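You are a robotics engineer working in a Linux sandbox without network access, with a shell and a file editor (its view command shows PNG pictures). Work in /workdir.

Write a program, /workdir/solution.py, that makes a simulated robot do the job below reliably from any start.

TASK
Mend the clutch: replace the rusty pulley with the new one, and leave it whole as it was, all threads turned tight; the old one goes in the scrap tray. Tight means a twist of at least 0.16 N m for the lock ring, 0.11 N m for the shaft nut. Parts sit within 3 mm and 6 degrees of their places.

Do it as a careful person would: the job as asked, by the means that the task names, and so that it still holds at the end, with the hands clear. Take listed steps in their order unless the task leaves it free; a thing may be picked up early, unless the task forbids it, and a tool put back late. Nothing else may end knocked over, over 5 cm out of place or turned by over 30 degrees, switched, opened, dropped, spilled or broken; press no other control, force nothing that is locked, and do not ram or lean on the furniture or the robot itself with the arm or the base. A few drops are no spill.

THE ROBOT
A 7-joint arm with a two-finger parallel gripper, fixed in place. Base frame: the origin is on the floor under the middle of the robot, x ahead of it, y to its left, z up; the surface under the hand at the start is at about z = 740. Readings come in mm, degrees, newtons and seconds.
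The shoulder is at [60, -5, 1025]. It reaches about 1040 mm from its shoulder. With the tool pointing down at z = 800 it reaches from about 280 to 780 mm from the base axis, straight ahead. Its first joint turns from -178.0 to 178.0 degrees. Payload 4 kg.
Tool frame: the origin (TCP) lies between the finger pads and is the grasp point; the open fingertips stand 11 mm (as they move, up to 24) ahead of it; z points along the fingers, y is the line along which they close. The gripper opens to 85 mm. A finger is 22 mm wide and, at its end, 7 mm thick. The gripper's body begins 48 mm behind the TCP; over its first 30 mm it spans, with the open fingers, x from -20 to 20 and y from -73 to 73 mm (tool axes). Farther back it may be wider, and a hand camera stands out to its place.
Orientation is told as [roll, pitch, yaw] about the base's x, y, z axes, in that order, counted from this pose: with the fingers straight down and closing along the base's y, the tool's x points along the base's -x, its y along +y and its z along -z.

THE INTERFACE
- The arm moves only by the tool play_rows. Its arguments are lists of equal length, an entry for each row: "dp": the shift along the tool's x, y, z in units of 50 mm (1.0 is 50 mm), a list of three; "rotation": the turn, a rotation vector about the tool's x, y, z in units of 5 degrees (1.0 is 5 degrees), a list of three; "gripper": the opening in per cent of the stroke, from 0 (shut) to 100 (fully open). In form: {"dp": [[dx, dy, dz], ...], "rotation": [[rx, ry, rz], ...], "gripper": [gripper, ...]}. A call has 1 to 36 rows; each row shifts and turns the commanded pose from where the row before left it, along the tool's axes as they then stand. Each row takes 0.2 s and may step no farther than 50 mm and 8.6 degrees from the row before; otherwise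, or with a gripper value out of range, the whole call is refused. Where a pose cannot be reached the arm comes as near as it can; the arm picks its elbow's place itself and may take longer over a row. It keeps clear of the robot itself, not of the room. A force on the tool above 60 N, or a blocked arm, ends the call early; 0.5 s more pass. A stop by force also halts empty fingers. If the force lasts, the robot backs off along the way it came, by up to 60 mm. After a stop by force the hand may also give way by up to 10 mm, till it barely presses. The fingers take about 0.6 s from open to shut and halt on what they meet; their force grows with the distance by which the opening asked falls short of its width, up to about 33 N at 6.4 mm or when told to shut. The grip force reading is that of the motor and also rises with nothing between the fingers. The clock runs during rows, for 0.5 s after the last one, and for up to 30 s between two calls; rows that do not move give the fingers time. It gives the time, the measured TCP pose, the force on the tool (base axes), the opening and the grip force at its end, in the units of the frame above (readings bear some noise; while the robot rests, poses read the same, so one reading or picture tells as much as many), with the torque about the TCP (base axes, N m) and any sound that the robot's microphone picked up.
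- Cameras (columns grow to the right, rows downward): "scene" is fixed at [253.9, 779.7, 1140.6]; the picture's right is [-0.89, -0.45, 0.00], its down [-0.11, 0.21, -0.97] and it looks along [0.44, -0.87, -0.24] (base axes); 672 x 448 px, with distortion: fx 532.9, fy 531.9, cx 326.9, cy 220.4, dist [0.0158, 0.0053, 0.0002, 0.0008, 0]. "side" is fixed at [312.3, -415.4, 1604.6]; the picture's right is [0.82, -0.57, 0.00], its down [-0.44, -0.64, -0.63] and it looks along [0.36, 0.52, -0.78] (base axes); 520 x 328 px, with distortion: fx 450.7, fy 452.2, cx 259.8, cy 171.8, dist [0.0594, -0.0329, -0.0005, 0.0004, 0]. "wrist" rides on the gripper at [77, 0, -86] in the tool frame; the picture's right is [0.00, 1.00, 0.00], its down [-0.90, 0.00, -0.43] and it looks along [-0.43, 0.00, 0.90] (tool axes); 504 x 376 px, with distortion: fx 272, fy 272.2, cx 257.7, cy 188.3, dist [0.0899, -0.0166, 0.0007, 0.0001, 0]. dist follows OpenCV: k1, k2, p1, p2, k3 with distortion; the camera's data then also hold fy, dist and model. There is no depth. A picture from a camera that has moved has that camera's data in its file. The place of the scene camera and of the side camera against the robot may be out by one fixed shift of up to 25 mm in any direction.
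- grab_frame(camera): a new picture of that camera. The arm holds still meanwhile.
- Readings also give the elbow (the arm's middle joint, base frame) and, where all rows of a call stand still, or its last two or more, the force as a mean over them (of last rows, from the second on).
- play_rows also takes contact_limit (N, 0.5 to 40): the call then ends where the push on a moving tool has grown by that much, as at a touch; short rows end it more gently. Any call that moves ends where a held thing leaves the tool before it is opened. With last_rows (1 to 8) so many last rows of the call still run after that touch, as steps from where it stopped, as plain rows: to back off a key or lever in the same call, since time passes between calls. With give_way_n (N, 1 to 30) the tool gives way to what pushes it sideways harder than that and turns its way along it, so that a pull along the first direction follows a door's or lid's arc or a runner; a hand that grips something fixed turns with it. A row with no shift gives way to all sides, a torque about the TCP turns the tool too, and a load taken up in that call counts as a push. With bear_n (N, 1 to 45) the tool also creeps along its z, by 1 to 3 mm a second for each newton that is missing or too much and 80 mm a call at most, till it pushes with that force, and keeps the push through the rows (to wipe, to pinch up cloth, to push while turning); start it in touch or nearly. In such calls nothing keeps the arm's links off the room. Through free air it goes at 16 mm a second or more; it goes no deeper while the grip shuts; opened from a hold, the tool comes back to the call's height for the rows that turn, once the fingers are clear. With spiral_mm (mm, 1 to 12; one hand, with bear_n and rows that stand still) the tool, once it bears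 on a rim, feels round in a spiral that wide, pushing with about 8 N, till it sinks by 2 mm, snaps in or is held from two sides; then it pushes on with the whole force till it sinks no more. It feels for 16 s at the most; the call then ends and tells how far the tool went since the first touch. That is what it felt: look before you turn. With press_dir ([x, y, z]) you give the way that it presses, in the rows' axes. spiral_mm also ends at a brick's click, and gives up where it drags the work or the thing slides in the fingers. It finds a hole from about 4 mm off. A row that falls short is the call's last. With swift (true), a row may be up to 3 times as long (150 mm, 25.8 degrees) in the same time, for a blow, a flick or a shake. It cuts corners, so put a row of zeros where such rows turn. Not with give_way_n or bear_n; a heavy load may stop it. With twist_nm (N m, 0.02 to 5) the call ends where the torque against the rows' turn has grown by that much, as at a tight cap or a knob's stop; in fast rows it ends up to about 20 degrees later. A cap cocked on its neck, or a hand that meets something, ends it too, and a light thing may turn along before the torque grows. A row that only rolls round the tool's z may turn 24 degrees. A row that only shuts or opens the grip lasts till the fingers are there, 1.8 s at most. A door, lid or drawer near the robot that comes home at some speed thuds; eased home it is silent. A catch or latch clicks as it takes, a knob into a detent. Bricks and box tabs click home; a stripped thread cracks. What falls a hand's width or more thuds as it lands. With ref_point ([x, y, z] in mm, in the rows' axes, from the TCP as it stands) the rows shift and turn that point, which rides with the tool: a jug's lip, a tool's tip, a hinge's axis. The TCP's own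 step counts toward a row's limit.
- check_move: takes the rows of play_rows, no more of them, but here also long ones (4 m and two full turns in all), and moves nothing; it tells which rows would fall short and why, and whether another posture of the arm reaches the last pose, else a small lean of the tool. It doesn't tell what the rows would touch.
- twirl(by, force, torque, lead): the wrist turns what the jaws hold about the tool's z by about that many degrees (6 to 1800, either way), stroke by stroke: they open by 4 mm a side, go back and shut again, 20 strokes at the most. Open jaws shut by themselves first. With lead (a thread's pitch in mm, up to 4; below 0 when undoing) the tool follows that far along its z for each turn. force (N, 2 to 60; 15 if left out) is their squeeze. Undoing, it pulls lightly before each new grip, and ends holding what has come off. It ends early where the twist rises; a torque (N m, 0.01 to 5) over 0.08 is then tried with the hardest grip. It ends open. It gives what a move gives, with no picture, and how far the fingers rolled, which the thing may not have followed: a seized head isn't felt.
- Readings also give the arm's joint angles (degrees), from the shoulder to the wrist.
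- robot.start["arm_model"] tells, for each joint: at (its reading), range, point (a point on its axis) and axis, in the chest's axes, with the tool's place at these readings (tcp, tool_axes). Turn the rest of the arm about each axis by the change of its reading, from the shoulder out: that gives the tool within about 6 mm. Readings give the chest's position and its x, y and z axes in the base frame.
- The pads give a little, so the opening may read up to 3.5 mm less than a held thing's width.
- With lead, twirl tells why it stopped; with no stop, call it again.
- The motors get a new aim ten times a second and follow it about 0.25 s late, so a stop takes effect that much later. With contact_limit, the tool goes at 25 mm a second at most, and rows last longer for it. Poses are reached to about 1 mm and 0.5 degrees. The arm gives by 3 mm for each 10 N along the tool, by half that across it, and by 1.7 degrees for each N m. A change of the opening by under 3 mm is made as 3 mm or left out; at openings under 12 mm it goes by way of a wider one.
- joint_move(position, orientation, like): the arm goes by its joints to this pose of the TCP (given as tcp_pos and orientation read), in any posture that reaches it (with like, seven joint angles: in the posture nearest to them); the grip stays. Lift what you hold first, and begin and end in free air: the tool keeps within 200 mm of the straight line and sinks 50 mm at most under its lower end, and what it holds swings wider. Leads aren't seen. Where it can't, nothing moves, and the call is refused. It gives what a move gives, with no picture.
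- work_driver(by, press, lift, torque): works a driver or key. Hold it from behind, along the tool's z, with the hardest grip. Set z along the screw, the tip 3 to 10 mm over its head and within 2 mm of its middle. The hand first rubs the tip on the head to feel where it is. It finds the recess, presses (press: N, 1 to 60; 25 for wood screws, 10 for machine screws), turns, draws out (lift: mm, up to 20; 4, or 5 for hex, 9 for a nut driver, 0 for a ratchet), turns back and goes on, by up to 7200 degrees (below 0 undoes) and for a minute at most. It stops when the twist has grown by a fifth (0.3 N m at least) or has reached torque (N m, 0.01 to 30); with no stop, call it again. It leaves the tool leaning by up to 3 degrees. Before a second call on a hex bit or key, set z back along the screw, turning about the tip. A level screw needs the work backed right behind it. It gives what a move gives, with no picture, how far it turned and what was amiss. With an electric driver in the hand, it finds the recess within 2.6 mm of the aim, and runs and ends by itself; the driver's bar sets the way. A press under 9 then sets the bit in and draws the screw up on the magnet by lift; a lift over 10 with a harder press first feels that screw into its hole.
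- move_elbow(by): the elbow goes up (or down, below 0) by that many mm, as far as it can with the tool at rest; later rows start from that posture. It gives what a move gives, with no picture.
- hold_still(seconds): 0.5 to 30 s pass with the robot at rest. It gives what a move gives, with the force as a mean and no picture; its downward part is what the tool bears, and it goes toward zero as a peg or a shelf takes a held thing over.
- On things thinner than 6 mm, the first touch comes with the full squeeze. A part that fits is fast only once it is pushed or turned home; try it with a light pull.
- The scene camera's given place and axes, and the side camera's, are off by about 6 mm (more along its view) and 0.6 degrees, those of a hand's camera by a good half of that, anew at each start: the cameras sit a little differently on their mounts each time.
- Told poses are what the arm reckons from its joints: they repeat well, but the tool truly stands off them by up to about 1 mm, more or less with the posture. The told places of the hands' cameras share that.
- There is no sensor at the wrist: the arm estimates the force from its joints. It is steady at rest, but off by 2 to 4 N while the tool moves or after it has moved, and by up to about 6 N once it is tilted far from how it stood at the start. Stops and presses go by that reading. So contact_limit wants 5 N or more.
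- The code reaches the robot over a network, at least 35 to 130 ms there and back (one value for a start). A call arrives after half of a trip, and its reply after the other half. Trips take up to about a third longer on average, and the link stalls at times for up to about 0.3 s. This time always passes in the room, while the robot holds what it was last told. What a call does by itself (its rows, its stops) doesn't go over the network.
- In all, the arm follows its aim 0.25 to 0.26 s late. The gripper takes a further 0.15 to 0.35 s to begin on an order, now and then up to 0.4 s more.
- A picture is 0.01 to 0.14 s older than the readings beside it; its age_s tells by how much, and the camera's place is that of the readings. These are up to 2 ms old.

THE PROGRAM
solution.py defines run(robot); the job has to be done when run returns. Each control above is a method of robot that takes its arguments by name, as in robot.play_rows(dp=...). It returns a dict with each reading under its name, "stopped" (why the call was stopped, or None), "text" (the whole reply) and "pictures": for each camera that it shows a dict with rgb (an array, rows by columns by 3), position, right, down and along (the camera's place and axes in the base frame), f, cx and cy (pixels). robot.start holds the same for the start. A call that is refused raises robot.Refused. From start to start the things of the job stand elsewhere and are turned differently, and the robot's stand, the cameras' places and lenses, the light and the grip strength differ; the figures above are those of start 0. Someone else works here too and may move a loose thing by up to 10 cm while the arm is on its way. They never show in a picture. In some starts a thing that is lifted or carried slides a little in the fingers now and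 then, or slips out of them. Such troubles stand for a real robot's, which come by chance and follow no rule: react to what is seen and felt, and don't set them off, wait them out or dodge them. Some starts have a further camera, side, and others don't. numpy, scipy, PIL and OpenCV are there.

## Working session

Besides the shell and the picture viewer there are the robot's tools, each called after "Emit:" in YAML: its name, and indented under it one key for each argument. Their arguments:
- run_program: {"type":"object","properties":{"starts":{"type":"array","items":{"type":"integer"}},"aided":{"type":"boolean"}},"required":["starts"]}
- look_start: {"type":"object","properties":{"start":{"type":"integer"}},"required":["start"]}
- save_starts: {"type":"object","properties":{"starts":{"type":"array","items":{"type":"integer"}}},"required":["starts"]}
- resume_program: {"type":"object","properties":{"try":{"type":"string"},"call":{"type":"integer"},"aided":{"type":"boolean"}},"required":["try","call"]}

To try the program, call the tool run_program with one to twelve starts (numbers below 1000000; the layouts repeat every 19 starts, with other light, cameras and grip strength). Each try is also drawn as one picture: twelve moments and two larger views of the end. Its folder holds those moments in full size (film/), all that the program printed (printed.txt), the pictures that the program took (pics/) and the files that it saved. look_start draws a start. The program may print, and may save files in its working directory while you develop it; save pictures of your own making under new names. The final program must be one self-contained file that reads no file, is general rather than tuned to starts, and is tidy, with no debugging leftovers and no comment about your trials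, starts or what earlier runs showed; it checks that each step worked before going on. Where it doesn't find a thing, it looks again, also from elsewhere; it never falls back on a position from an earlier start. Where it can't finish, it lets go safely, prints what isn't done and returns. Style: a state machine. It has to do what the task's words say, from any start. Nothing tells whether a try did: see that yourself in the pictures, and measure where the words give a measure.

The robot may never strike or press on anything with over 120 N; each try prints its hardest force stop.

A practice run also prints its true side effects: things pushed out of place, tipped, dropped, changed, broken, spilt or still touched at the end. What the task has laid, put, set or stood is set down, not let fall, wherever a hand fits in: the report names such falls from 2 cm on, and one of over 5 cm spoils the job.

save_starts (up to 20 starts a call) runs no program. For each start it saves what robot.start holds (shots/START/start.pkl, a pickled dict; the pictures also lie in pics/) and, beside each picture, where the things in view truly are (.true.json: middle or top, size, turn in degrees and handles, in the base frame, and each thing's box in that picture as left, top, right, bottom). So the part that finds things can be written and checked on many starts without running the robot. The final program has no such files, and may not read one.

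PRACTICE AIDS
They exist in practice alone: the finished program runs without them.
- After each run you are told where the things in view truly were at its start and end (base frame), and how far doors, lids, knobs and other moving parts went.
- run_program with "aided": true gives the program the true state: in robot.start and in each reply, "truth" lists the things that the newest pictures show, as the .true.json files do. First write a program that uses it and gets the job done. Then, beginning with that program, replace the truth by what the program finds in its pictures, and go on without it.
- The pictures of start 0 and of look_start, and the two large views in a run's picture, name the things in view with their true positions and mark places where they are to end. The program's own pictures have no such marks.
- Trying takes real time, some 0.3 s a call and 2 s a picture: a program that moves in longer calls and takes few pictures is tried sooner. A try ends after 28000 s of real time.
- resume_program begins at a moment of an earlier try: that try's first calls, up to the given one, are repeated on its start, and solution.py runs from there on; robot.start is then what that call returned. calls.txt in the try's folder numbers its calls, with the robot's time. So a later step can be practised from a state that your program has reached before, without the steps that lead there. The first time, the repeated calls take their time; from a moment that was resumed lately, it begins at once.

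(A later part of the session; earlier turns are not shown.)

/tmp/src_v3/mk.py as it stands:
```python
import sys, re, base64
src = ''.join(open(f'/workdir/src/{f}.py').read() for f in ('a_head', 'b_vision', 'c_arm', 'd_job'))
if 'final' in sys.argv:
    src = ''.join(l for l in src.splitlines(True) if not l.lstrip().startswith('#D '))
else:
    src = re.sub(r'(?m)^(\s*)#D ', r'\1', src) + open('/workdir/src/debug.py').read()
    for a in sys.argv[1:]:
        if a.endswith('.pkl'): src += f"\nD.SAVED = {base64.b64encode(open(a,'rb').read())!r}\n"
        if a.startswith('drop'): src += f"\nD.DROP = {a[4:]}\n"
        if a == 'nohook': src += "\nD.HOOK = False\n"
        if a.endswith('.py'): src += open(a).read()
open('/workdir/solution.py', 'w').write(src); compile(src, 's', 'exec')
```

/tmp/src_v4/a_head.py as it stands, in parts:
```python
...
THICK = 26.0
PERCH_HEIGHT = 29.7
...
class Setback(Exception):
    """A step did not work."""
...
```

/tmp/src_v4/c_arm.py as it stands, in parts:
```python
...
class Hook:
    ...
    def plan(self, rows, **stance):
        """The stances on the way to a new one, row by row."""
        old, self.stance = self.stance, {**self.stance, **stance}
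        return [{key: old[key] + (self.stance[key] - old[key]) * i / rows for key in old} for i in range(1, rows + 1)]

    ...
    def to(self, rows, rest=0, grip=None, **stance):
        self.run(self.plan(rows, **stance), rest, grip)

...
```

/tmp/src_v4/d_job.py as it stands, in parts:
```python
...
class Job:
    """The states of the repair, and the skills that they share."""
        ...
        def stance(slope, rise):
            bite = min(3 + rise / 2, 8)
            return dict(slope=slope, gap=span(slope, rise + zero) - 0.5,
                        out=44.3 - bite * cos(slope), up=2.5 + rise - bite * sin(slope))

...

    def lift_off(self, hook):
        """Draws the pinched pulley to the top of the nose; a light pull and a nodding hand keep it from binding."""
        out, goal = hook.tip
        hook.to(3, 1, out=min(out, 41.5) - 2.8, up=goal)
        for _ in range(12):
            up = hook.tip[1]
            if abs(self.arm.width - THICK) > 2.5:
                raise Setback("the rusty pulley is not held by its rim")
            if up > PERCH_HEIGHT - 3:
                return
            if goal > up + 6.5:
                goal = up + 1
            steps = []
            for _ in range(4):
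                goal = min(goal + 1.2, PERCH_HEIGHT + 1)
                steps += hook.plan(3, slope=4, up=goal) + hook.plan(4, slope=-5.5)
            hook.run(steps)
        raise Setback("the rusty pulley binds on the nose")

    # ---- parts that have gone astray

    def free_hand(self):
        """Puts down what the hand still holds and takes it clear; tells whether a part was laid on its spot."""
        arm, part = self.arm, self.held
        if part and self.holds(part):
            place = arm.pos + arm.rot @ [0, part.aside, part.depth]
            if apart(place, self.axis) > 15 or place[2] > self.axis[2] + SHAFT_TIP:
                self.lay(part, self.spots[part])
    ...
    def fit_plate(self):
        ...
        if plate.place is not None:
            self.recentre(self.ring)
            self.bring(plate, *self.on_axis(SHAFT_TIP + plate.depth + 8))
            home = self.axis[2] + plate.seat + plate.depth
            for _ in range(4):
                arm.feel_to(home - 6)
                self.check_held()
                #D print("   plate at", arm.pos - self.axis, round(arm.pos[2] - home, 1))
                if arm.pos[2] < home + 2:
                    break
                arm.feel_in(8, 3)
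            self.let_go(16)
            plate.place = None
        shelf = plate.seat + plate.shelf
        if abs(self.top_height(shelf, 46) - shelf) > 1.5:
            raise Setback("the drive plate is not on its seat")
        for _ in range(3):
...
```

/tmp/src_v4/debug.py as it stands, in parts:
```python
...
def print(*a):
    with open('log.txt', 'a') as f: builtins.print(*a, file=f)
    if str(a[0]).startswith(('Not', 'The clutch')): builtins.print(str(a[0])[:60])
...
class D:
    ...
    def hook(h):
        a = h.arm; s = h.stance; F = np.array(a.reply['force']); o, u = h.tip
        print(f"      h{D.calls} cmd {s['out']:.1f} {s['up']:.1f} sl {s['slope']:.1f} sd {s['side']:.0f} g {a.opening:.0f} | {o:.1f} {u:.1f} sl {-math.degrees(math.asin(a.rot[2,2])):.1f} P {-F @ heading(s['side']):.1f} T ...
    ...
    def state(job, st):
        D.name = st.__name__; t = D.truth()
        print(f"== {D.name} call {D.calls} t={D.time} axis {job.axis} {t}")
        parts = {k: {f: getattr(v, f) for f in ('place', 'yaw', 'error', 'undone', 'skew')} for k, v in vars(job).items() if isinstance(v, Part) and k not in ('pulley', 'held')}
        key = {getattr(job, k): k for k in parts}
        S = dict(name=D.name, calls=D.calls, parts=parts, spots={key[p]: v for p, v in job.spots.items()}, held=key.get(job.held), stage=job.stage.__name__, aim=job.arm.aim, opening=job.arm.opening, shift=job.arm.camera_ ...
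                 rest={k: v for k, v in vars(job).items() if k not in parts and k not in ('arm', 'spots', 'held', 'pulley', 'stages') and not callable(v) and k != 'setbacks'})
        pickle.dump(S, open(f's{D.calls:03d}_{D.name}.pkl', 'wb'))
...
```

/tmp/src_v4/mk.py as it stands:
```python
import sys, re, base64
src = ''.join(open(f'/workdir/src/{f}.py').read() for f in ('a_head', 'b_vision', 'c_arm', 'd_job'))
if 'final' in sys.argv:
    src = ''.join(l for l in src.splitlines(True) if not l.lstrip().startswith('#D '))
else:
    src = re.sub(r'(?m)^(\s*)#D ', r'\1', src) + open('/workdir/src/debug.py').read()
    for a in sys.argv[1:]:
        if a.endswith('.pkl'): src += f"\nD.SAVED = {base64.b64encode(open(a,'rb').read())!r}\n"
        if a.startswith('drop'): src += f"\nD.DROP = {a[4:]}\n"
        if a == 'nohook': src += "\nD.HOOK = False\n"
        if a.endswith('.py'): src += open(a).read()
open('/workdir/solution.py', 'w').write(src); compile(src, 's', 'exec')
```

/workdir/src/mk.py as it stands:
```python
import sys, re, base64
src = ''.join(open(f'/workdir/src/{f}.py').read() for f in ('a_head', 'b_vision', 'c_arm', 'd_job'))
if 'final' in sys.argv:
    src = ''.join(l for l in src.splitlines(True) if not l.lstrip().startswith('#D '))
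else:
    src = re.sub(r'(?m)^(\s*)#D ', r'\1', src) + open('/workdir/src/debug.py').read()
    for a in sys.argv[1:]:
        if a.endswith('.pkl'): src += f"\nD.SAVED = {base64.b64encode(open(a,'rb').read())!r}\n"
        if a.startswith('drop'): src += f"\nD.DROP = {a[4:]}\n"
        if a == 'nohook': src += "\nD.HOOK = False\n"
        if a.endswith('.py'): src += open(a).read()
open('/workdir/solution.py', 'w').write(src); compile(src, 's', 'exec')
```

```bash
cd /workdir; awk '/== loosen_pulley/{f=1} f{print} /== scrap_pulley/{if(f)exit}' runs/053_start27/log.txt | grep -v "stops so far" | cut -c1-200 | head -90
```

```text
== loosen_pulley call 102 t=441.8 axis [610.6 -19.1 852.7] new [678, 170, 762] y-45 t0 | drive [362, -146, 753] y-90 t0 | shaft [361, -21, 744] y-150 t0 | rusty [611, -20, 866] y-90 t0 | scrap [631, -
   recentre rusty pulley [610.9 -19.4 852.7] 0.73
      h108 cmd 52.0 12.0 sl 58.0 sd 63 g 85 | 51.8 11.6 sl 57.6 P -2.2 T -0.3 Fz 0.1 M 0.53 w 84.8 gf 0.1 el 1350 | 
      h109 cmd 50.0 -4.5 sl 58.0 sd 63 g 85 | 49.9 -5.5 sl 57.6 P -2.0 T -0.9 Fz 0.3 M 0.44 w 84.8 gf 0.1 el 1342 | 
      h110 cmd 44.5 -4.5 sl 58.0 sd 63 g 85 | 46.8 -5.2 sl 58.0 P 1.8 T -0.4 Fz 1.1 M 0.50 w 85.3 gf 1.6 el 1343 | 
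      h111 cmd 43.0 0.5 sl 58.0 sd 63 g 85 | 45.4 -2.7 sl 57.8 P 2.0 T -1.9 Fz -5.3 M 0.10 w 85.3 gf 1.6 el 1344 | 
      h112 cmd 43.0 0.5 sl 58.0 sd 63 g 78 | 45.4 -2.2 sl 58.0 P 3.7 T -0.1 Fz -3.1 M -0.04 w 78.8 gf 2.2 el 1344 | 
      h113 cmd 43.0 0.5 sl 58.0 sd 63 g 62 | 45.5 -0.5 sl 59.6 P -0.5 T -0.1 Fz -3.4 M 1.25 w 74.3 gf 34.0 el 1347 | 
   rise 0.0 4.3
      h114 cmd 42.6 0.2 sl 59.0 sd 48 g 61 | 44.6 2.1 sl 60.2 P 2.5 T -2.7 Fz 1.4 M 0.93 w 72.0 gf 32.1 el 1370 | 
   rise 4.1 4.3
      h115 cmd 41.6 2.6 sl 59.0 sd 78 g 59 | 43.7 5.8 sl 60.4 P 2.0 T -4.8 Fz 3.4 M 1.18 w 69.2 gf 32.6 el 1326 | 
   rise 9.6 4.3
      h116 cmd 40.2 5.8 sl 59.0 sd 48 g 56 | 43.6 8.0 sl 59.9 P 0.5 T -3.4 Fz 1.6 M 0.81 w 68.0 gf 29.3 el 1373 | 
   rise 12.3 4.3
      h117 cmd 39.0 7.3 sl 59.0 sd 63 g 56 | 43.5 8.0 sl 59.8 P 3.2 T 1.4 Fz 1.7 M 0.99 w 68.5 gf 29.3 el 1352 | 
      h118 cmd 35.0 11.4 sl 52.0 sd 63 g 66 | 41.2 7.1 sl 52.3 P 5.0 T 0.7 Fz -8.6 M 0.62 w 69.6 gf 13.1 el 1340 | 
      h119 cmd 35.0 13.1 sl 46.0 sd 63 g 66 | 40.0 7.4 sl 46.1 P 4.7 T 1.3 Fz -11.2 M 0.45 w 70.0 gf 14.1 el 1326 | 
      h120 cmd 35.0 14.1 sl 40.0 sd 63 g 66 | 39.9 8.7 sl 40.2 P 3.5 T 1.0 Fz -11.1 M 0.34 w 70.0 gf 19.1 el 1309 | 
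   stop: stopped in row 3: the held thing left the tool; the commande [594.4 -51.3 899.4]
      h121 cmd 35.0 14.9 sl 34.0 sd 63 g 64 | 40.0 10.0 sl 34.3 P 2.6 T -0.2 Fz -2.9 M 0.32 w 65.2 gf 2.4 el 1289 | 
      h122 cmd 35.0 15.7 sl 28.0 sd 63 g 62 | 40.1 11.0 sl 28.7 P 4.2 T -0.7 Fz -9.3 M 0.68 w 64.0 gf 6.1 el 1267 | 
      h123 cmd 33.1 16.8 sl 18.0 sd 63 g 62 | 40.2 12.8 sl 19.1 P 6.7 T 1.0 Fz -9.2 M 0.67 w 64.0 gf 7.3 el 1222 | 
      h124 cmd 33.2 18.0 sl 9.0 sd 63 g 62 | 40.3 13.8 sl 10.2 P 7.1 T 1.2 Fz -9.0 M 0.51 w 64.0 gf 6.3 el 1175 | 
      h125 cmd 33.3 18.6 sl 0.0 sd 63 g 62 | 40.7 14.5 sl 1.1 P 9.8 T 0.2 Fz -6.8 M 0.61 w 63.6 gf 5.3 el 1123 | 
      h126 cmd 35.7 18.6 sl 0.0 sd 63 g 55 | 41.0 14.4 sl 0.9 P 5.0 T 0.1 Fz -9.0 M 0.44 w 57.3 gf 6.2 el 1119 | 
      h127 cmd 36.0 18.6 sl 0.0 sd 63 g 42 | 40.9 14.6 sl 0.9 P 4.4 T -2.6 Fz -7.6 M 0.50 w 43.5 gf 4.6 el 1114 | 
      h128 cmd 35.9 18.6 sl 0.0 sd 63 g 31 | 41.0 14.3 sl 0.9 P 7.3 T -0.6 Fz -6.7 M 0.54 w 32.8 gf 3.8 el 1110 | 
      h129 cmd 35.9 18.6 sl 0.0 sd 63 g 0 | 40.7 14.8 sl 0.9 P 6.6 T -0.9 Fz -2.1 M 0.48 w 26.0 gf 33.7 el 1107 | 
      h130 cmd 37.9 14.8 sl 0.0 sd 63 g 0 | 40.8 14.6 sl 0.7 P 4.9 T -0.9 Fz -0.6 M 0.45 w 26.0 gf 33.7 el 1105 | 
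      h131 cmd 37.9 19.6 sl -5.5 sd 63 g 0 | 40.6 13.8 sl -3.6 P -0.5 T -1.3 Fz -6.4 M 0.81 w 26.5 gf 34.2 el 1081 | 
      h132 cmd 37.9 24.4 sl -5.5 sd 63 g 0 | 40.8 14.1 sl -3.4 P 2.1 T -4.5 Fz -13.3 M 0.76 w 26.5 gf 33.5 el 1082 | 
      h133 cmd 37.9 19.9 sl -5.5 sd 63 g 0 | 40.5 14.0 sl -3.6 P -0.9 T -2.6 Fz -4.6 M 1.12 w 26.5 gf 34.2 el 1079 | 
      h134 cmd 37.9 24.7 sl -5.5 sd 63 g 0 | 40.7 14.4 sl -3.5 P 2.7 T -4.8 Fz -12.5 M 0.96 w 26.5 gf 34.3 el 1081 | 
      h135 cmd 37.9 20.2 sl -5.5 sd 63 g 0 | 40.3 14.4 sl -3.8 P 1.4 T -3.1 Fz -6.7 M 0.69 w 26.5 gf 33.9 el 1079 | 
      h136 cmd 37.9 25.0 sl -5.5 sd 63 g 0 | 40.4 15.0 sl -3.2 P 3.2 T -4.3 Fz -11.7 M 1.04 w 26.0 gf 33.5 el 1084 | 
      h137 cmd 37.9 20.8 sl -5.5 sd 63 g 0 | 40.0 16.9 sl -4.1 P 4.6 T -5.8 Fz -9.4 M 0.82 w 26.5 gf 33.0 el 1078 | 
      h138 cmd 37.9 25.6 sl -5.5 sd 63 g 0 | 40.0 17.0 sl -3.7 P 1.7 T -6.0 Fz -20.0 M 0.25 w 26.5 gf 33.4 el 1082 | 
   stop: stopped in row 8: the force on the tool passed its limit at  [582.9 -77.4 880.9]
      h139 cmd 37.9 22.8 sl -5.5 sd 63 g 0 | 40.6 16.1 sl -2.1 P -1.0 T -2.1 Fz -6.8 M 0.35 w 26.0 gf 34.2 el 1090 | 
      h140 cmd 37.9 21.9 sl -5.5 sd 63 g 0 | 39.7 20.4 sl -4.9 P 1.1 T -3.7 Fz -8.7 M 0.30 w 26.0 gf 33.5 el 1078 | 
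      h141 cmd 37.9 26.7 sl -5.5 sd 63 g 0 | 38.0 26.4 sl -5.2 P -3.7 T -4.0 Fz -7.1 M 0.32 w 26.0 gf 34.0 el 1081 | 
      h142 cmd 37.9 30.7 sl -5.5 sd 63 g 0 | 38.0 30.1 sl -5.4 P -0.1 T -2.0 Fz -8.9 M 0.39 w 26.0 gf 34.3 el 1084 | 
Setback: the rusty pulley binds on the nose.
== recover call 143 t=565.6 axis [610.6 -19.1 852.7] new [678, 171, 762] y-45 t0 | drive [362, -146, 753] y-90 t0 | shaft [361, -21, 744] y-150 t0 | rusty [611, -18, 898] y-88 t4 | scrap [631, -234, 7
   pose rusty pulley [610.7 -16.8 852.5] 137 0 0.65 rusty [611, -18, 866] y-87 t0
   top 25.817530225879068 26.0
== loosen_pulley call 159 t=600.0 axis [610.6 -19.1 852.7] new [678, 171, 762] y-45 t0 | drive [362, -146, 753] y-90 t0 | shaft [361, -21, 744] y-150 t0 | rusty [611, -18, 866] y-87 t0 | scrap [631, -
   recentre rusty pulley [611.3 -18.1 852.7] 0.71
      h165 cmd 52.0 12.0 sl 58.0 sd 63 g 85 | 51.8 11.3 sl 58.1 P -1.6 T -0.2 Fz -0.5 M 0.19 w 85.3 gf 0.1 el 1349 | 
      h166 cmd 50.0 -4.5 sl 58.0 sd 63 g 85 | 50.5 -4.9 sl 58.1 P -2.1 T 0.8 Fz 2.1 M 0.52 w 85.3 gf 0.0 el 1342 | 
      h167 cmd 44.5 -4.5 sl 58.0 sd 63 g 85 | 46.4 -4.8 sl 58.3 P 2.0 T -0.9 Fz 1.1 M 0.42 w 85.3 gf 1.5 el 1342 | 
      h168 cmd 43.0 0.5 sl 58.0 sd 63 g 85 | 45.1 -2.4 sl 58.2 P 0.9 T -0.2 Fz -4.1 M 0.45 w 85.3 gf 1.2 el 1343 | 
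      h169 cmd 43.0 0.5 sl 58.0 sd 63 g 78 | 45.1 -1.9 sl 58.0 P 1.6 T -0.7 Fz -4.8 M 0.23 w 78.8 gf 1.8 el 1343 | 
      h170 cmd 43.0 0.5 sl 58.0 sd 63 g 62 | 45.0 0.6 sl 59.8 P 3.4 T -0.2 Fz -1.3 M 1.08 w 73.6 gf 34.0 el 1347 | 
   rise 0.0 5.5
      h171 cmd 42.6 0.2 sl 59.0 sd 48 g 61 | 44.3 2.7 sl 60.2 P 4.8 T -1.6 Fz 5.1 M 0.83 w 71.5 gf 31.4 el 1370 | 
   rise 3.9 5.5
      h172 cmd 41.6 2.4 sl 59.0 sd 78 g 58 | 43.7 6.0 sl 60.5 P 3.7 T -1.9 Fz 2.4 M 0.86 w 69.6 gf 34.3 el 1323 | 
   rise 7.5 5.5
      h173 cmd 40.7 4.5 sl 59.0 sd 48 g 57 | 43.2 7.8 sl 60.2 P 5.2 T -0.2 Fz 4.4 M 0.40 w 68.0 gf 30.4 el 1371 | 
   rise 10.9 5.5
      h174 cmd 39.0 7.7 sl 59.0 sd 63 g 57 | 42.9 8.0 sl 60.0 P 2.0 T 0.1 Fz 1.0 M 1.00 w 68.0 gf 29.8 el 1350 | 
      h175 cmd 35.0 12.5 sl 52.0 sd 63 g 65 | 41.4 7.6 sl 52.8 P 4.5 T -1.1 Fz -8.5 M 0.74 w 69.6 gf 13.6 el 1339 | 
      h176 cmd 35.0 13.5 sl 46.0 sd 63 g 66 | 40.3 8.3 sl 46.6 P 2.4 T -2.1 Fz -8.8 M 0.92 w 70.0 gf 14.2 el 1325 | 
      h177 cmd 35.0 14.8 sl 40.0 sd 63 g 65 | 39.5 9.0 sl 40.4 P 4.9 T -2.3 Fz -5.3 M 0.46 w 69.6 gf 19.4 el 1307 | 
   stop: stopped in row 3: the held thing left the tool; the commande [595.5 -50.2 899.6]
      h178 cmd 35.0 15.7 sl 34.0 sd 63 g 64 | 39.8 10.2 sl 34.3 P -0.2 T -0.1 Fz -2.5 M 0.58 w 65.2 gf 1.9 el 1285 | 
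      h179 cmd 35.0 16.1 sl 28.0 sd 63 g 62 | 39.5 11.4 sl 28.7 P 6.0 T 0.2 Fz -10.1 M 0.30 w 64.0 gf 5.9 el 1263 | 
      h180 cmd 32.5 17.6 sl 18.0 sd 63 g 62 | 39.7 12.5 sl 19.1 P 7.0 T 1.4 Fz -9.1 M 0.62 w 64.4 gf 7.5 el 1217 | 
      h181 cmd 32.7 17.9 sl 9.0 sd 63 g 62 | 39.9 13.8 sl 10.1 P 7.4 T -0.3 Fz -8.6 M 0.54 w 64.0 gf 7.2 el 1169 | 
      h182 cmd 32.9 18.7 sl 0.0 sd 63 g 62 | 40.5 14.5 sl 1.2 P 7.4 T 0.3 Fz -7.8 M 0.59 w 64.0 gf 6.4 el 1118 | 
      h183 cmd 35.5 18.7 sl 0.0 sd 63 g 55 | 40.4 14.6 sl 1.1 P 3.7 T -2.1 Fz -8.8 M 0.53 w 56.4 gf 5.7 el 1114 | 
      h184 cmd 35.4 18.7 sl 0.0 sd 63 g 42 | 40.4 14.6 sl 0.8 P 4.3 T -1.7 Fz -7.7 M 0.81 w 43.3 gf 4.6 el 1108 | 
      h185 cmd 35.4 18.7 sl 0.0 sd 63 g 31 | 40.6 14.6 sl 0.8 P 5.9 T 0.6 Fz -8.9 M 0.45 w 32.8 gf 5.0 el 1104 | 
      h186 cmd 35.4 18.7 sl 0.0 sd 63 g 0 | 40.6 14.5 sl 0.7 P 7.4 T -0.0 Fz -4.0 M 0.60 w 26.0 gf 34.3 el 1100 | 
      h187 cmd 37.8 14.5 sl 0.0 sd 63 g 0 | 40.5 14.4 sl 0.5 P 4.3 T -0.7 Fz -0.8 M 0.63 w 26.0 gf 33.1 el 1099 | 
      h188 cmd 37.8 19.3 sl -5.5 sd 63 g 0 | 40.8 15.2 sl -3.9 P 1.2 T -3.9 Fz -3.6 M 0.87 w 26.0 gf 33.7 el 1074 | 
      h189 cmd 37.8 24.1 sl -5.5 sd 63 g 0 | 40.5 17.5 sl -3.8 P 1.3 T -1.2 Fz -14.5 M 0.43 w 26.5 gf 33.8 el 1077 | 
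      h190 cmd 37.8 23.3 sl -5.5 sd 63 g 0 | 40.3 17.4 sl -3.9 P 2.2 T -2.0 Fz -13.0 M 0.63 w 26.5 gf 33.8 el 1075 | 
      h191 cmd 37.8 28.1 sl -5.5 sd 63 g 0 | 38.5 25.9 sl -4.2 P -0.7 T -3.2 Fz -7.6 M 0.59 w 26.0 gf 33.7 el 1080 | 
      h192 cmd 37.8 30.7 sl -5.5 sd 63 g 0 | 38.1 28.8 sl -3.9 P 1.6 T -1.2 Fz -8.4 M 0.38 w 26.0 gf 33.4 el 1085 | 
== scrap_pulley call 197 t=693.9 axis [611.3 -18.1 852.7] new [678, 172, 762] y-45 t0 | drive [362, -146, 753] y-90 t0 | shaft [361, -21, 744] y-150 t0 | rusty [611, -12, 895] y-85 t20 | scrap [632, -
```

```bash
cd /workdir; awk '/== fit_plate/{f=1} f{print} /== fit_nut/{if(f)exit}' runs/053_start26/log.txt | cut -c1-200 | head -40; awk '/== fit_plate/{f=1} f{print} /== fit_nut/{if(f)exit}' runs/053_start30/log.txt | cut -c1-200 | head -40
```

```text
== fit_plate call 242 t=815.0 axis [661.5  81.6 853.5] new [661, 81, 866] y-93 t0 | drive [414, -40, 753] y-90 t0 | shaft [411, 84, 744] y150 t0 | rusty [686, -134, 766] y-38 t0 | scrap [681, -134, 76
   recentre lock ring [661.8  81.  879.5] 0.74
   see drive plate [414.2 -40.  740. ] 0.61
   landing error 0.6
   take drive plate [414.2 -40.5 778. ] 27.9 39.9
   in hand drive plate [ 0.3 -0.   0. ] 0.5
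   plate at [-0.1 -0.4 68.5] 3.8
      > 258 the tool went since the first touch: [0.4, 0.1, -0.1]
   stop: stopped in row 4: it sank and bears again, or is held from t [661.7  81.3 922. ]
   plate at [ 0.2 -0.3 68.5] 3.8
      > 261 the tool went since the first touch: [-0.7, -0.3, 0.0]
   stop: stopped in row 4: it sank and bears again, or is held from t [661.2  81.  921.9]
   plate at [-0.3 -0.6 68.4] 3.7
      > 264 the tool went since the first touch: [0.6, 0.2, -0.1]
   stop: stopped in row 4: it sank and bears again, or is held from t [661.8  81.3 921.9]
   plate at [ 0.1 -0.4 68.4] 3.7
      > 267 the tool went since the first touch: [-0.6, -0.4, 0.0]
   stop: stopped in row 4: it sank and bears again, or is held from t [661.2  80.8 921.8]
   top 39.4 40.1
   recentre drive plate [661.5  81.3 880.2] 0.62
   rivets off 4.0
   take drive plate [661.9  81.1 917.7] 27.9 39.6
   recentre drive plate [661.9  81.6 880.2] 0.62
   rivets off 0.0
== fit_nut call 286 t=902.0 axis [661.5  81.6 853.5] new [661, 81, 866] y-93 t0 | drive [661, 81, 893] y-90 t0 | shaft [411, 84, 744] y150 t0 | rusty [686, -134, 766] y-38 t0 | scrap [681, -134, 763] 
== fit_plate call 295 t=897.9 axis [611.   30.3 853.4] new [611, 31, 866] y18 t0 | drive [363, -94, 753] y-90 t0 | shaft [364, 30, 744] y150 t0 | rusty [636, -186, 766] y-29 t0 | scrap [631, -184, 763
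   recentre lock ring [611.3  30.9 879.4] 0.74
   see drive plate [363.  -94.2 740. ] 0.57
   landing error 0.6
   take drive plate [363.2 -94.5 778.6] 27.9 38.7
   in hand drive plate [ 1.3 -1.1  0. ] 0.33
   plate at [ 0.2  0.4 67.2] 2.5
      > 311 the tool went since the first touch: [-0.5, 0.1, 0.0]
   stop: stopped in row 4: it sank and bears again, or is held from t [610.8  30.8 920.7]
   plate at [-0.3  0.6 67.3] 2.6
      > 314 the tool went since the first touch: [0.7, 0.2, -0.1]
   stop: stopped in row 4: it sank and bears again, or is held from t [611.6  31.3 920.7]
   plate at [ 0.5  1.  67.3] 2.6
      > 317 the tool went since the first touch: [-0.8, -0.1, -0.1]
   stop: stopped in row 4: it sank and bears again, or is held from t [610.8  31.1 920.6]
   plate at [-0.2  0.8 67.2] 2.5
      > 320 the tool went since the first touch: [0.6, 0.2, -0.1]
   stop: stopped in row 4: it sank and bears again, or is held from t [611.2  31.3 920.4]
   top 39.4 39.7
   recentre drive plate [611.3  31.3 880.1] 0.58
   rivets off 0.0
== fit_nut call 330 t=972.9 axis [611.3  31.3 853.4] new [611, 31, 866] y18 t0 | drive [611, 31, 893] y-90 t0 | shaft [364, 30, 744] y150 t0 | rusty [636, -186, 766] y-29 t0 | scrap [631, -184, 763] y
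```

```bash
cd /workdir; cat > /tmp/lo.py <<'E'
import sys,glob,re
for run in sys.argv[1:]:
  for d in sorted(glob.glob(f'runs/{run}_start*'),key=lambda s:int(s.split('start')[1])):
    try: L=open(d+'/log.txt').read().split('\n')
    except: continue
    seq=[];out=[];gf=0
    for l in L:
        m=re.match(r'\s+h\d+ cmd (\S+) (\S+) sl (\S+) sd \S+ g (\S+) \| (\S+) (\S+) sl (\S+) P (\S+) T (\S+) Fz (\S+) M (\S+) w (\S+) gf (\S+)',l)
        if m and m[4]=='0' and name.startswith('loosen'):
            seq.append((float(m[5]),float(m[6]),float(m[10]),float(m[9])));gf=m[13]
        if l.startswith('=='):
            if seq: out.append(f"o{seq[0][0]:.0f} "+' '.join(f'{s[1]:.0f}' for s in seq[1:])+f" T{sum(s[3] for s in seq)/len(seq):.0f}")
            seq=[]; name=l.split()[1]
            if name=='loosen_pulley': ax=l.split('axis')[1].split(']')[0]
    print(d[5:],ax,gf,' || '.join(out))
E
python3 /tmp/lo.py 053; ls runs | sed 's/_start.*//' | uniq -c | tail -15 | tr '\n' ' '
```

```text
053_start19  [661.   30.4 853.4 26.2 o41 10 11 17 22 26 28 T-2
053_start20  [713.4 -19.7 853.2 25.1 o42 9 10 15 20 26 29 T-1
053_start21  [710.9 -19.7 853.4 38.8 o41 13 15 19 25 27 T3
053_start22  [661.4  80.1 853.2 32.4 o40 8 9 10 10 10 11 11 12 12 12 12 12 12 T-1 || o40 13 13 13 12 13 12 11 12 12 11 11 10 10 T-1 || o40 13 16 23 27 28 T-1
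053_start23  [ 611.3 -119.8  853.2 25.9 o41 7 10 15 20 25 28 T-2
053_start24  [661.   80.7 853.5 35.9 o40 10 9 14 15 15 15 14 17 17 19 19 20 20 T-0 || o40 14 17 23 27 T0
053_start25  [661.2  30.1 853.6 25.7 o41 10 12 18 22 28 T-4
053_start26  [661.1  80.4 853.5 39.4 o40 12 16 21 25 27 T-2
053_start27  [610.6 -19.1 852.7 33.4 o41 15 14 14 14 14 14 15 17 17 16 20 26 30 T-3 || o41 14 15 18 17 26 29 T-2
053_start28  [661.1  29.6 853.4 37.1 o40 12 12 17 22 27 26 26 26 26 26 26 26 26 T2 || o40 13 15 20 26 27 T1
053_start29  [660.8 130.3 853.3 28.5 o40 13 15 20 25 29 T3
053_start30  [611.   30.3 853.4 38.9 o40 13 15 19 26 28 T-0
      1 039       1 040       1 041       1 042       1 043      12 044       1 045      12 046       1 047       1 048      12 049       1 050       1 051       1 052      12 053 
```

```bash
cd /workdir; python3 /tmp/lo.py 044 046 049; diff <(sed -n '/def jack_up/,/parts that have gone/p' /tmp/src_v3/d_job.py) <(sed -n '/def jack_up/,/parts that have gone/p' src/d_job.py)
```

```text
044_start0  [661.2  29.7 852.5 33.1 o40 12 16 22 25 28 28 34 39 42 42 T2
044_start2  [710.3 -19.4 853.6 36.0 o41 15 19 24 28 30 35 39 42 42 T-2
044_start3  [660.9  80.  853.2 43.7 o40 15 18 23 28 28 34 38 42 42 T2
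044_start4  [ 611.1 -119.5  853.4 31.8 o41 12 14 20 25 28 27 33 38 42 41 T-1
044_start5  [ 611.1 -119.5  853.4 0 
044_start6  [660.7  30.4 853.5 38.8 o40 13 15 20 25 27 28 34 38 42 42 T2
044_start7  [660.9  81.  853.6 37.8 o41 15 17 20 23 27 28 34 39 40 40 T-1
044_start8  [611.3 -18.9 854.  36.4 o42 12 16 16 19 24 28 29 34 39 42 42 T-1
044_start9  [661.2  29.7 853.7 32.8 o41 12 15 20 25 28 28 34 39 42 42 T1
044_start10  [661.  129.3 853.6 34.8 o40 12 16 18 20 26 28 28 34 38 41 41 T-2
044_start14  [660.6 180.3 853.2 24.6 o41 10 13 17 22 27 27 33 38 40 40 T-0
044_start17  [611.  180.3 853.1 41.8 o40 15 18 23 28 27 34 38 40 40 T-2
046_start0  [611.  180.3 853.1 0 
046_start1  [711.2 -20.4 853.4 25.1 o42 11 15 20 25 29 T-0
046_start2  [711.2 -20.4 853.4 0 
046_start3  [711.2 -20.4 853.4 0 
046_start6  [660.8  30.4 853.8 38.3 o40 14 18 23 28 T2
046_start8  [611.4 -18.8 853.8 36.7 o42 12 15 21 26 28 T-2
046_start9  [611.4 -18.8 853.8 0 
046_start11  [611.2  30.  853.2 35.3 o40 14 16 21 27 T-0
046_start12  [ 611.  -120.1  853.7 41.4 o40 15 19 22 27 T2
046_start13  [711.3 -19.6 853.3 26.6 o41 11 14 20 24 28 T-3
046_start16  [711.3 -19.6 853.3 0 
046_start18  [711.3 -19.6 853.3 0 
049_start0  [711.3 -19.6 853.3 0 
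049_start2  [710.3 -19.5 853.6 35.6 o40 11 13 18 24 28 T-2
049_start3  [710.3 -19.5 853.6 0 
049_start4  [710.3 -19.5 853.6 0 
049_start5  [661.   80.7 853.8 31.8 o40 12 16 20 25 28 T1
049_start7  [661.2  80.8 853.4 37.8 o40 15 18 23 27 T-2
049_start9  [661.2  80.8 853.4 0 
049_start10  [661.2 129.1 853.5 35.0 o40 12 16 22 28 T-3
049_start12  [ 611.1 -119.6  853.7 42.3 o41 14 18 22 27 T3
049_start14  [660.9 179.9 853.2 24.2 o42 10 14 32 T-2 || o41 9 11 16 T-1 || o47  T0 || o44 6 21 T-3 || o42 9 33 T-3 || o41 9 32 T-4 || o40 11 13 19 23 27 T-2
049_start15  [611.   80.2 853.4 37.4 o40 16 19 24 27 T3
049_start17  [611.   80.2 853.4 0 
20c20
<                         out=46 - bite * cos(slope), up=1.5 + rise - bite * sin(slope))
---
>                         out=44.3 - bite * cos(slope), up=2.5 + rise - bite * sin(slope))
23c23
<         for stroke in range(10):
---
>         for stroke in range(9):
28c28
<             if rise > 13 - 0.7 * stroke:
---
>             if rise > 13.5 - stroke:
38,39d37
<         out, up = hook.tip
<         edge = up + (RIM - out) * math.tan(math.radians(hook.stance["slope"]))
42c40,42
<             return edge - 5.7 * math.tan(math.radians(slope))
---
>             """The height of the tip at a slope, with the rim's lower edge where it is now."""
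>             out, up = hook.tip
>             return up + (RIM - out) * math.tan(math.radians(hook.slope)) - 5.7 * math.tan(math.radians(slope))
44c44
<         hook.to(5, side=self.side, out=39, up=toe(hook.stance["slope"]) + 2, gap=arm.width)
---
>         hook.to(5, side=self.side, out=39, up=toe(hook.slope) + 2, gap=arm.width)
48c48
<             hook.to(3, grip=grip, gap=span if slope > 37 else grip, slope=slope, out=38, up=toe(slope) + 2.5)
---
>             hook.to(3, grip=grip, gap=span if slope > 37 else grip, slope=slope, out=35, up=toe(slope) + 3.5)
50,51c50
<             hook.to(4, slope=slope, out=hook.tip[0] - 5, up=toe(slope) + 2)
<         hook.to(6, 1, out=hook.tip[0] - 7)
---
>             hook.to(4, slope=slope, out=hook.tip[0] - 7, up=toe(slope) + 3.5)
53c52
<             hook.to(4, 1, grip="gap", gap=gap, out=hook.tip[0] - 4)
---
>             hook.to(4, 1, grip="gap", gap=gap, out=hook.tip[0] - 5)
61c60
<         hook.to(3, 1, out=out - 0.8, up=goal)
---
>         hook.to(3, 1, out=min(out, 41.5) - 2.8, up=goal)
68,69c67,68
<             if goal > up + 4:
<                 goal = up - 1
---
>             if goal > up + 6.5:
>                 goal = up + 1
72c71
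<                 goal = min(goal + 1.2, PERCH_HEIGHT)
---
>                 goal = min(goal + 1.2, PERCH_HEIGHT + 1)
```

```bash
cd /workdir; awk '/== loosen_pulley/{f=1} f{print} /== scrap_pulley/{if(f)exit}' runs/053_start22/log.txt | grep -E " g 0 |==|Setb" | cut -c1-150 | head -60; ls runs/053_start22/*.pkl | grep '/s'
```

```text
== loosen_pulley call 104 t=437.4 axis [661.4  80.1 853.2] new [698, 293, 762] y-107 t0 | drive [410, -40, 753] y-90 t0 | shaft [411, 85, 744] y150 t0
      h131 cmd 35.0 15.0 sl 0.0 sd 73 g 0 | 40.0 10.3 sl 0.6 P 6.0 T -0.1 Fz -1.7 M -0.03 w 25.9 gf 32.8 el 1095 | 
      h132 cmd 37.2 10.3 sl 0.0 sd 73 g 0 | 40.1 8.0 sl 0.4 P 4.4 T -1.3 Fz 0.3 M -0.05 w 25.9 gf 32.8 el 1092 | 
      h133 cmd 37.2 15.1 sl -5.5 sd 73 g 0 | 40.1 9.2 sl -4.0 P 4.7 T -2.8 Fz -4.4 M 0.40 w 26.4 gf 32.1 el 1068 | 
      h134 cmd 37.2 19.9 sl -5.5 sd 73 g 0 | 39.9 9.7 sl -3.4 P 3.1 T -2.9 Fz -15.3 M 0.49 w 26.4 gf 33.1 el 1073 | 
      h135 cmd 37.2 15.5 sl -5.5 sd 73 g 0 | 39.8 9.7 sl -3.9 P 5.6 T -0.7 Fz -7.6 M 0.69 w 26.4 gf 32.4 el 1069 | 
      h136 cmd 37.2 20.3 sl -5.5 sd 73 g 0 | 39.8 10.2 sl -3.2 P 4.6 T -2.4 Fz -16.3 M 0.43 w 26.4 gf 32.6 el 1071 | 
      h137 cmd 37.2 16.0 sl -5.5 sd 73 g 0 | 39.9 10.6 sl -3.7 P 6.5 T -0.5 Fz -9.2 M 0.44 w 26.4 gf 33.6 el 1068 | 
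      h138 cmd 37.2 20.8 sl -5.5 sd 73 g 0 | 39.8 11.2 sl -3.3 P 7.5 T -0.4 Fz -19.1 M 0.73 w 26.4 gf 33.0 el 1072 | 
      h139 cmd 37.2 17.0 sl -5.5 sd 73 g 0 | 39.8 11.5 sl -3.5 P 6.2 T -1.8 Fz -15.0 M 0.61 w 26.4 gf 32.3 el 1071 | 
      h140 cmd 37.2 21.8 sl -5.5 sd 73 g 0 | 39.8 11.8 sl -3.2 P 6.4 T -0.3 Fz -22.0 M 0.50 w 26.4 gf 32.5 el 1073 | 
      h141 cmd 37.2 17.6 sl -5.5 sd 73 g 0 | 39.8 11.7 sl -3.4 P 8.4 T 0.8 Fz -13.5 M 0.70 w 26.4 gf 32.8 el 1072 | 
      h142 cmd 37.2 22.4 sl -5.5 sd 73 g 0 | 39.7 12.0 sl -3.1 P 6.4 T -0.0 Fz -21.8 M 0.69 w 26.4 gf 32.9 el 1074 | 
      h143 cmd 37.2 17.8 sl -5.5 sd 73 g 0 | 39.5 12.0 sl -3.3 P 8.1 T 0.3 Fz -14.9 M 0.71 w 26.4 gf 33.0 el 1073 | 
      h144 cmd 37.2 22.6 sl -5.5 sd 73 g 0 | 39.3 12.3 sl -3.0 P 7.2 T -0.3 Fz -22.4 M 0.53 w 26.4 gf 32.2 el 1075 | 
Setback: the rusty pulley binds on the nose.
== recover call 145 t=566.4 axis [661.4  80.1 853.2] new [698, 294, 762] y-107 t0 | drive [410, -40, 753] y-90 t0 | shaft [411, 85, 744] y150 t0 | rus
== loosen_pulley call 161 t=600.5 axis [661.4  80.1 853.2] new [698, 294, 762] y-107 t0 | drive [410, -40, 753] y-90 t0 | shaft [411, 85, 744] y150 t0
      h188 cmd 34.5 17.8 sl 0.0 sd 73 g 0 | 39.6 13.6 sl 1.3 P 10.7 T 0.2 Fz -3.4 M -0.04 w 25.9 gf 32.6 el 1101 | 
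      h189 cmd 36.8 13.6 sl 0.0 sd 73 g 0 | 39.6 13.4 sl 1.1 P 7.8 T 0.5 Fz -0.7 M -0.04 w 25.9 gf 32.5 el 1099 | 
      h190 cmd 36.8 18.4 sl -5.5 sd 73 g 0 | 39.7 12.6 sl -3.5 P 7.4 T -1.6 Fz -4.5 M 0.39 w 26.4 gf 32.6 el 1071 | 
      h191 cmd 36.8 23.2 sl -5.5 sd 73 g 0 | 39.7 13.0 sl -3.4 P 7.2 T -1.5 Fz -9.7 M 0.56 w 26.4 gf 32.6 el 1073 | 
      h192 cmd 36.8 18.8 sl -5.5 sd 73 g 0 | 39.5 12.5 sl -3.7 P 7.4 T -0.2 Fz -5.1 M 0.40 w 26.4 gf 32.7 el 1071 | 
      h193 cmd 36.8 23.6 sl -5.5 sd 73 g 0 | 39.5 12.8 sl -3.2 P 6.9 T -2.4 Fz -11.7 M 0.61 w 26.4 gf 32.8 el 1074 | 
      h194 cmd 36.8 18.6 sl -5.5 sd 73 g 0 | 39.4 12.1 sl -3.2 P 6.1 T -1.4 Fz -5.2 M 0.41 w 26.4 gf 32.8 el 1073 | 
      h195 cmd 36.8 17.9 sl -5.5 sd 73 g 0 | 39.0 11.4 sl -3.4 P 9.0 T -1.9 Fz -4.3 M 0.60 w 26.4 gf 33.0 el 1072 | 
      h196 cmd 36.8 22.7 sl -5.5 sd 73 g 0 | 38.9 12.2 sl -3.1 P 8.1 T 0.4 Fz -10.6 M 0.57 w 26.4 gf 32.6 el 1075 | 
      h197 cmd 36.8 18.0 sl -5.5 sd 73 g 0 | 39.1 11.5 sl -3.3 P 8.2 T -0.9 Fz -4.8 M 0.43 w 26.4 gf 32.9 el 1073 | 
      h198 cmd 36.8 17.3 sl -5.5 sd 73 g 0 | 38.9 10.9 sl -3.2 P 8.3 T -1.6 Fz -5.1 M 0.48 w 26.4 gf 32.5 el 1073 | 
      h199 cmd 36.8 22.1 sl -5.5 sd 73 g 0 | 38.8 11.2 sl -2.9 P 7.7 T -2.2 Fz -9.8 M 0.49 w 26.4 gf 33.2 el 1073 | 
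      h200 cmd 36.8 17.0 sl -5.5 sd 73 g 0 | 38.7 10.5 sl -3.0 P 9.4 T -1.1 Fz -3.3 M 0.59 w 26.4 gf 32.4 el 1071 | 
      h201 cmd 36.8 16.3 sl -5.5 sd 73 g 0 | 38.7 9.6 sl -3.2 P 9.8 T -0.5 Fz -2.7 M 0.65 w 26.4 gf 32.8 el 1070 | 
Setback: the rusty pulley binds on the nose.
== recover call 202 t=726.6 axis [661.4  80.1 853.2] new [699, 295, 762] y-107 t0 | drive [410, -40, 753] y-90 t0 | shaft [411, 85, 744] y150 t0 | rus
== loosen_pulley call 219 t=763.6 axis [661.4  80.1 853.2] new [699, 295, 762] y-107 t0 | drive [410, -40, 753] y-90 t0 | shaft [411, 85, 744] y150 t0
      h249 cmd 34.8 17.6 sl 0.0 sd 72 g 0 | 39.8 14.3 sl 0.9 P 6.6 T -0.6 Fz -1.6 M 0.29 w 25.9 gf 32.3 el 1100 | 
      h250 cmd 37.0 14.3 sl 0.0 sd 72 g 0 | 39.9 13.1 sl 0.7 P 4.5 T -1.7 Fz -0.3 M 0.18 w 25.9 gf 32.7 el 1097 | 
      h251 cmd 37.0 19.1 sl -5.5 sd 72 g 0 | 39.6 15.9 sl -4.3 P 4.4 T -1.5 Fz -1.3 M 0.29 w 26.4 gf 32.6 el 1070 | 
      h252 cmd 37.0 23.9 sl -5.5 sd 72 g 0 | 38.7 22.7 sl -4.7 P 3.6 T -0.1 Fz -4.8 M 0.13 w 25.9 gf 33.2 el 1074 | 
      h253 cmd 37.0 28.7 sl -5.5 sd 72 g 0 | 38.1 26.6 sl -4.8 P 2.7 T -0.4 Fz -7.6 M -0.02 w 25.9 gf 32.5 el 1076 | 
      h254 cmd 37.0 30.7 sl -5.5 sd 72 g 0 | 37.9 28.3 sl -5.0 P 3.6 T -1.3 Fz -7.2 M 0.16 w 25.9 gf 32.4 el 1076 | 
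== scrap_pulley call 259 t=855.2 axis [659.6  76.2 853.2] new [699, 296, 762] y-107 t0 | drive [410, -40, 753] y-90 t0 | shaft [411, 85, 744] y150 t0 
runs/053_start22/s001_survey.pkl
runs/053_start22/s010_measure.pkl
runs/053_start22/s027_remove_nut.pkl
runs/053_start22/s062_remove_plate.pkl
runs/053_start22/s077_remove_ring.pkl
runs/053_start22/s104_loosen_pulley.pkl
runs/053_start22/s145_recover.pkl
runs/053_start22/s161_loosen_pulley.pkl
runs/053_start22/s202_recover.pkl
runs/053_start22/s219_loosen_pulley.pkl
runs/053_start22/s259_scrap_pulley.pkl
runs/053_start22/s281_fetch_pulley.pkl
runs/053_start22/s300_seat_pulley.pkl
runs/053_start22/s320_fit_ring.pkl
runs/053_start22/s365_fit_plate.pkl
runs/053_start22/s390_fit_nut.pkl
runs/053_start22/s436_inspect.pkl
runs/053_start22/s441_give_up.pkl
```

```bash
cd /workdir; python3 - <<'E'
p='src/d_job.py'; s=open(p).read()
old=s[s.index("    def lift_off(self, hook):"):s.index("    # ---- parts that have gone astray")]
new='''    def lift_off(self, hook):
        """Draws the pinched pulley to the top of the nose; a light pull and a nodding hand keep it from binding."""
        out, goal = hook.tip
        push = np.interp(self.arm.reply["gripper_force"], (26, 32), (2.8, 0.8))  # a weak grip lets the rim creep out
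        hook.to(3, 1, out=min(out, 41.5) - push, up=goal)
        for _ in range(12):
            steps = []
            for _ in range(4):
                goal = min(goal + 1.2, PERCH_HEIGHT + 1)
                steps += hook.plan(3, slope=4, up=goal) + hook.plan(4, slope=-5.5)
            hook.run(steps)
            out, up = hook.tip
            if abs(self.arm.width - THICK) > 2.5:
                raise Setback("the rusty pulley is not held by its rim")
            if up > PERCH_HEIGHT - 3:
                return
            if goal > up + 3.2 + push:
                goal = up + push - 1.8
                hook.to(2, up=goal, out=max(hook.stance["out"], out - 0.7 * push))
        raise Setback("the rusty pulley binds on the nose")

'''
s=s.replace(old,new).replace("if arm.pos[2] < home + 2:","if arm.pos[2] < home + 6:")
open(p,'w').write(s)
E
cat > /tmp/only_loosen.py <<'E'

def _stop(self):
    D.state(self, self.give_up); raise SystemExit
_ok = Job.scrap_pulley
def scrap_pulley(self): return None
def recover(self): return None
Job.scrap_pulley = scrap_pulley; Job.recover = recover
E
python3 src/mk.py nohook runs/053_start22/s104_loosen_pulley.pkl /tmp/only_loosen.py; grep -n "" runs/053_start22/calls.txt | sed -n 103,106p | cut -c1-120
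```

```text
103:103 437.6 s grab_frame
104:104 437.7 s grab_frame
105:105 442.3 s play_rows
106:106 442.4 s grab_frame
```

Emit:
resume_program:
  try: "053_start22"
  call: 104
  aided: true

```text
start 22: the program ran to its end; ended at 528 s after 40 calls; force stops 0; side effects: none; picture: runs/054_start22/film.png
truly, at the start (base frame, mm): new pulley middle [698.0, 293.0, 762.0], turned -107.0 degrees; drive plate middle [661.0, 80.0, 893.0], turned -90.0 degrees; shaft nut middle [661.0, 80.0, 911.0], turned -90.0 degrees; rusty pulley middle [661.0, 80.0, 866.0], turned -90.0 degrees; scrap tray top [681.0, -135.0, 753.0], turned -90.0 degrees
truly, at the end (base frame, mm): new pulley middle [698.0, 293.0, 762.0], turned -107.0 degrees; drive plate middle [410.0, -40.0, 753.0], turned -90.0 degrees; lock ring middle [411.0, 210.0, 744.0], turned 151.0 degrees; shaft nut middle [411.0, 85.0, 744.0], turned 150.0 degrees; rusty pulley middle [659.0, 85.0, 895.0], turned -98.0 degrees; scrap tray top [681.0, -135.0, 753.0], turned -90.0 degrees; small compressor middle [661.0, 80.0, 833.0], turned -90.0 degrees; clutch repair board middle [646.0, 80.0, 744.0], turned -90.0 degrees; scrap tray middle [681.0, -135.0, 763.0], turned -90.0 degrees; clutch leaflet middle [914.0, 70.0, 873.0], turned -89.0 degrees
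```

```bash
cd /workdir; ls runs | tail -3; grep -E " g 0 |==|Setb|rise" runs/054_start22/log.txt | cut -c1-130; sed -n '/def lift_off/,/parts that have/p' src/d_job.py
```

```text
053_start29
053_start30
054_start22
== loosen_pulley call 105 t=0 axis [661.4  80.1 853.2] new [698, 293, 762] y-107 t0 | drive [410, -40, 753] y-90 t0 | lock [411, 2
   rise 0.0 3.2
   rise 4.5 3.2
   rise 10.2 3.2
   rise 10.4 3.2
   rise 10.5 3.2
      h133 cmd 35.1 16.0 sl 0.0 sd 73 g 0 | 40.1 11.4 sl 0.8 P 5.8 T -2.9 Fz -0.4 M 0.07 w 25.9 gf 32.9 el 1097 | 
      h134 cmd 39.3 11.4 sl 0.0 sd 73 g 0 | 40.2 10.6 sl 0.3 P -0.4 T -3.9 Fz -0.1 M -0.10 w 25.9 gf 32.8 el 1093 | 
      h135 cmd 39.3 16.2 sl -5.5 sd 73 g 0 | 41.4 13.1 sl -4.7 P 2.5 T -1.0 Fz -6.5 M 0.16 w 25.9 gf 33.0 el 1066 | 
      h136 cmd 39.3 21.0 sl -5.5 sd 73 g 0 | 41.6 18.2 sl -4.8 P 1.8 T -0.3 Fz -6.7 M 0.19 w 25.9 gf 32.9 el 1067 | 
      h137 cmd 39.3 25.8 sl -5.5 sd 73 g 0 | 40.7 23.0 sl -4.7 P 1.2 T -0.4 Fz -7.3 M -0.12 w 25.9 gf 32.4 el 1072 | 
      h138 cmd 39.3 30.6 sl -5.5 sd 73 g 0 | 40.3 27.8 sl -4.5 P 1.1 T -1.2 Fz -6.0 M 0.08 w 25.9 gf 32.7 el 1077 | 
== scrap_pulley call 143 t=527.7 axis [661.4  80.1 853.2] new [698, 293, 762] y-107 t0 | drive [410, -40, 753] y-90 t0 | lock [411
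== give_up call 144 t=527.7 axis [661.4  80.1 853.2] new [698, 293, 762] y-107 t0 | drive [410, -40, 753] y-90 t0 | lock [411, 210
    def lift_off(self, hook):
        """Draws the pinched pulley to the top of the nose; a light pull and a nodding hand keep it from binding."""
        out, goal = hook.tip
        push = np.interp(self.arm.reply["gripper_force"], (26, 32), (2.8, 0.8))  # a weak grip lets the rim creep out
        hook.to(3, 1, out=min(out, 41.5) - push, up=goal)
        for _ in range(12):
            steps = []
            for _ in range(4):
                goal = min(goal + 1.2, PERCH_HEIGHT + 1)
                steps += hook.plan(3, slope=4, up=goal) + hook.plan(4, slope=-5.5)
            hook.run(steps)
            out, up = hook.tip
            if abs(self.arm.width - THICK) > 2.5:
                raise Setback("the rusty pulley is not held by its rim")
            if up > PERCH_HEIGHT - 3:
                return
            if goal > up + 3.2 + push:
                goal = up + push - 1.8
                hook.to(2, up=goal, out=max(hook.stance["out"], out - 0.7 * push))
        raise Setback("the rusty pulley binds on the nose")

    # ---- parts that have gone astray
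```

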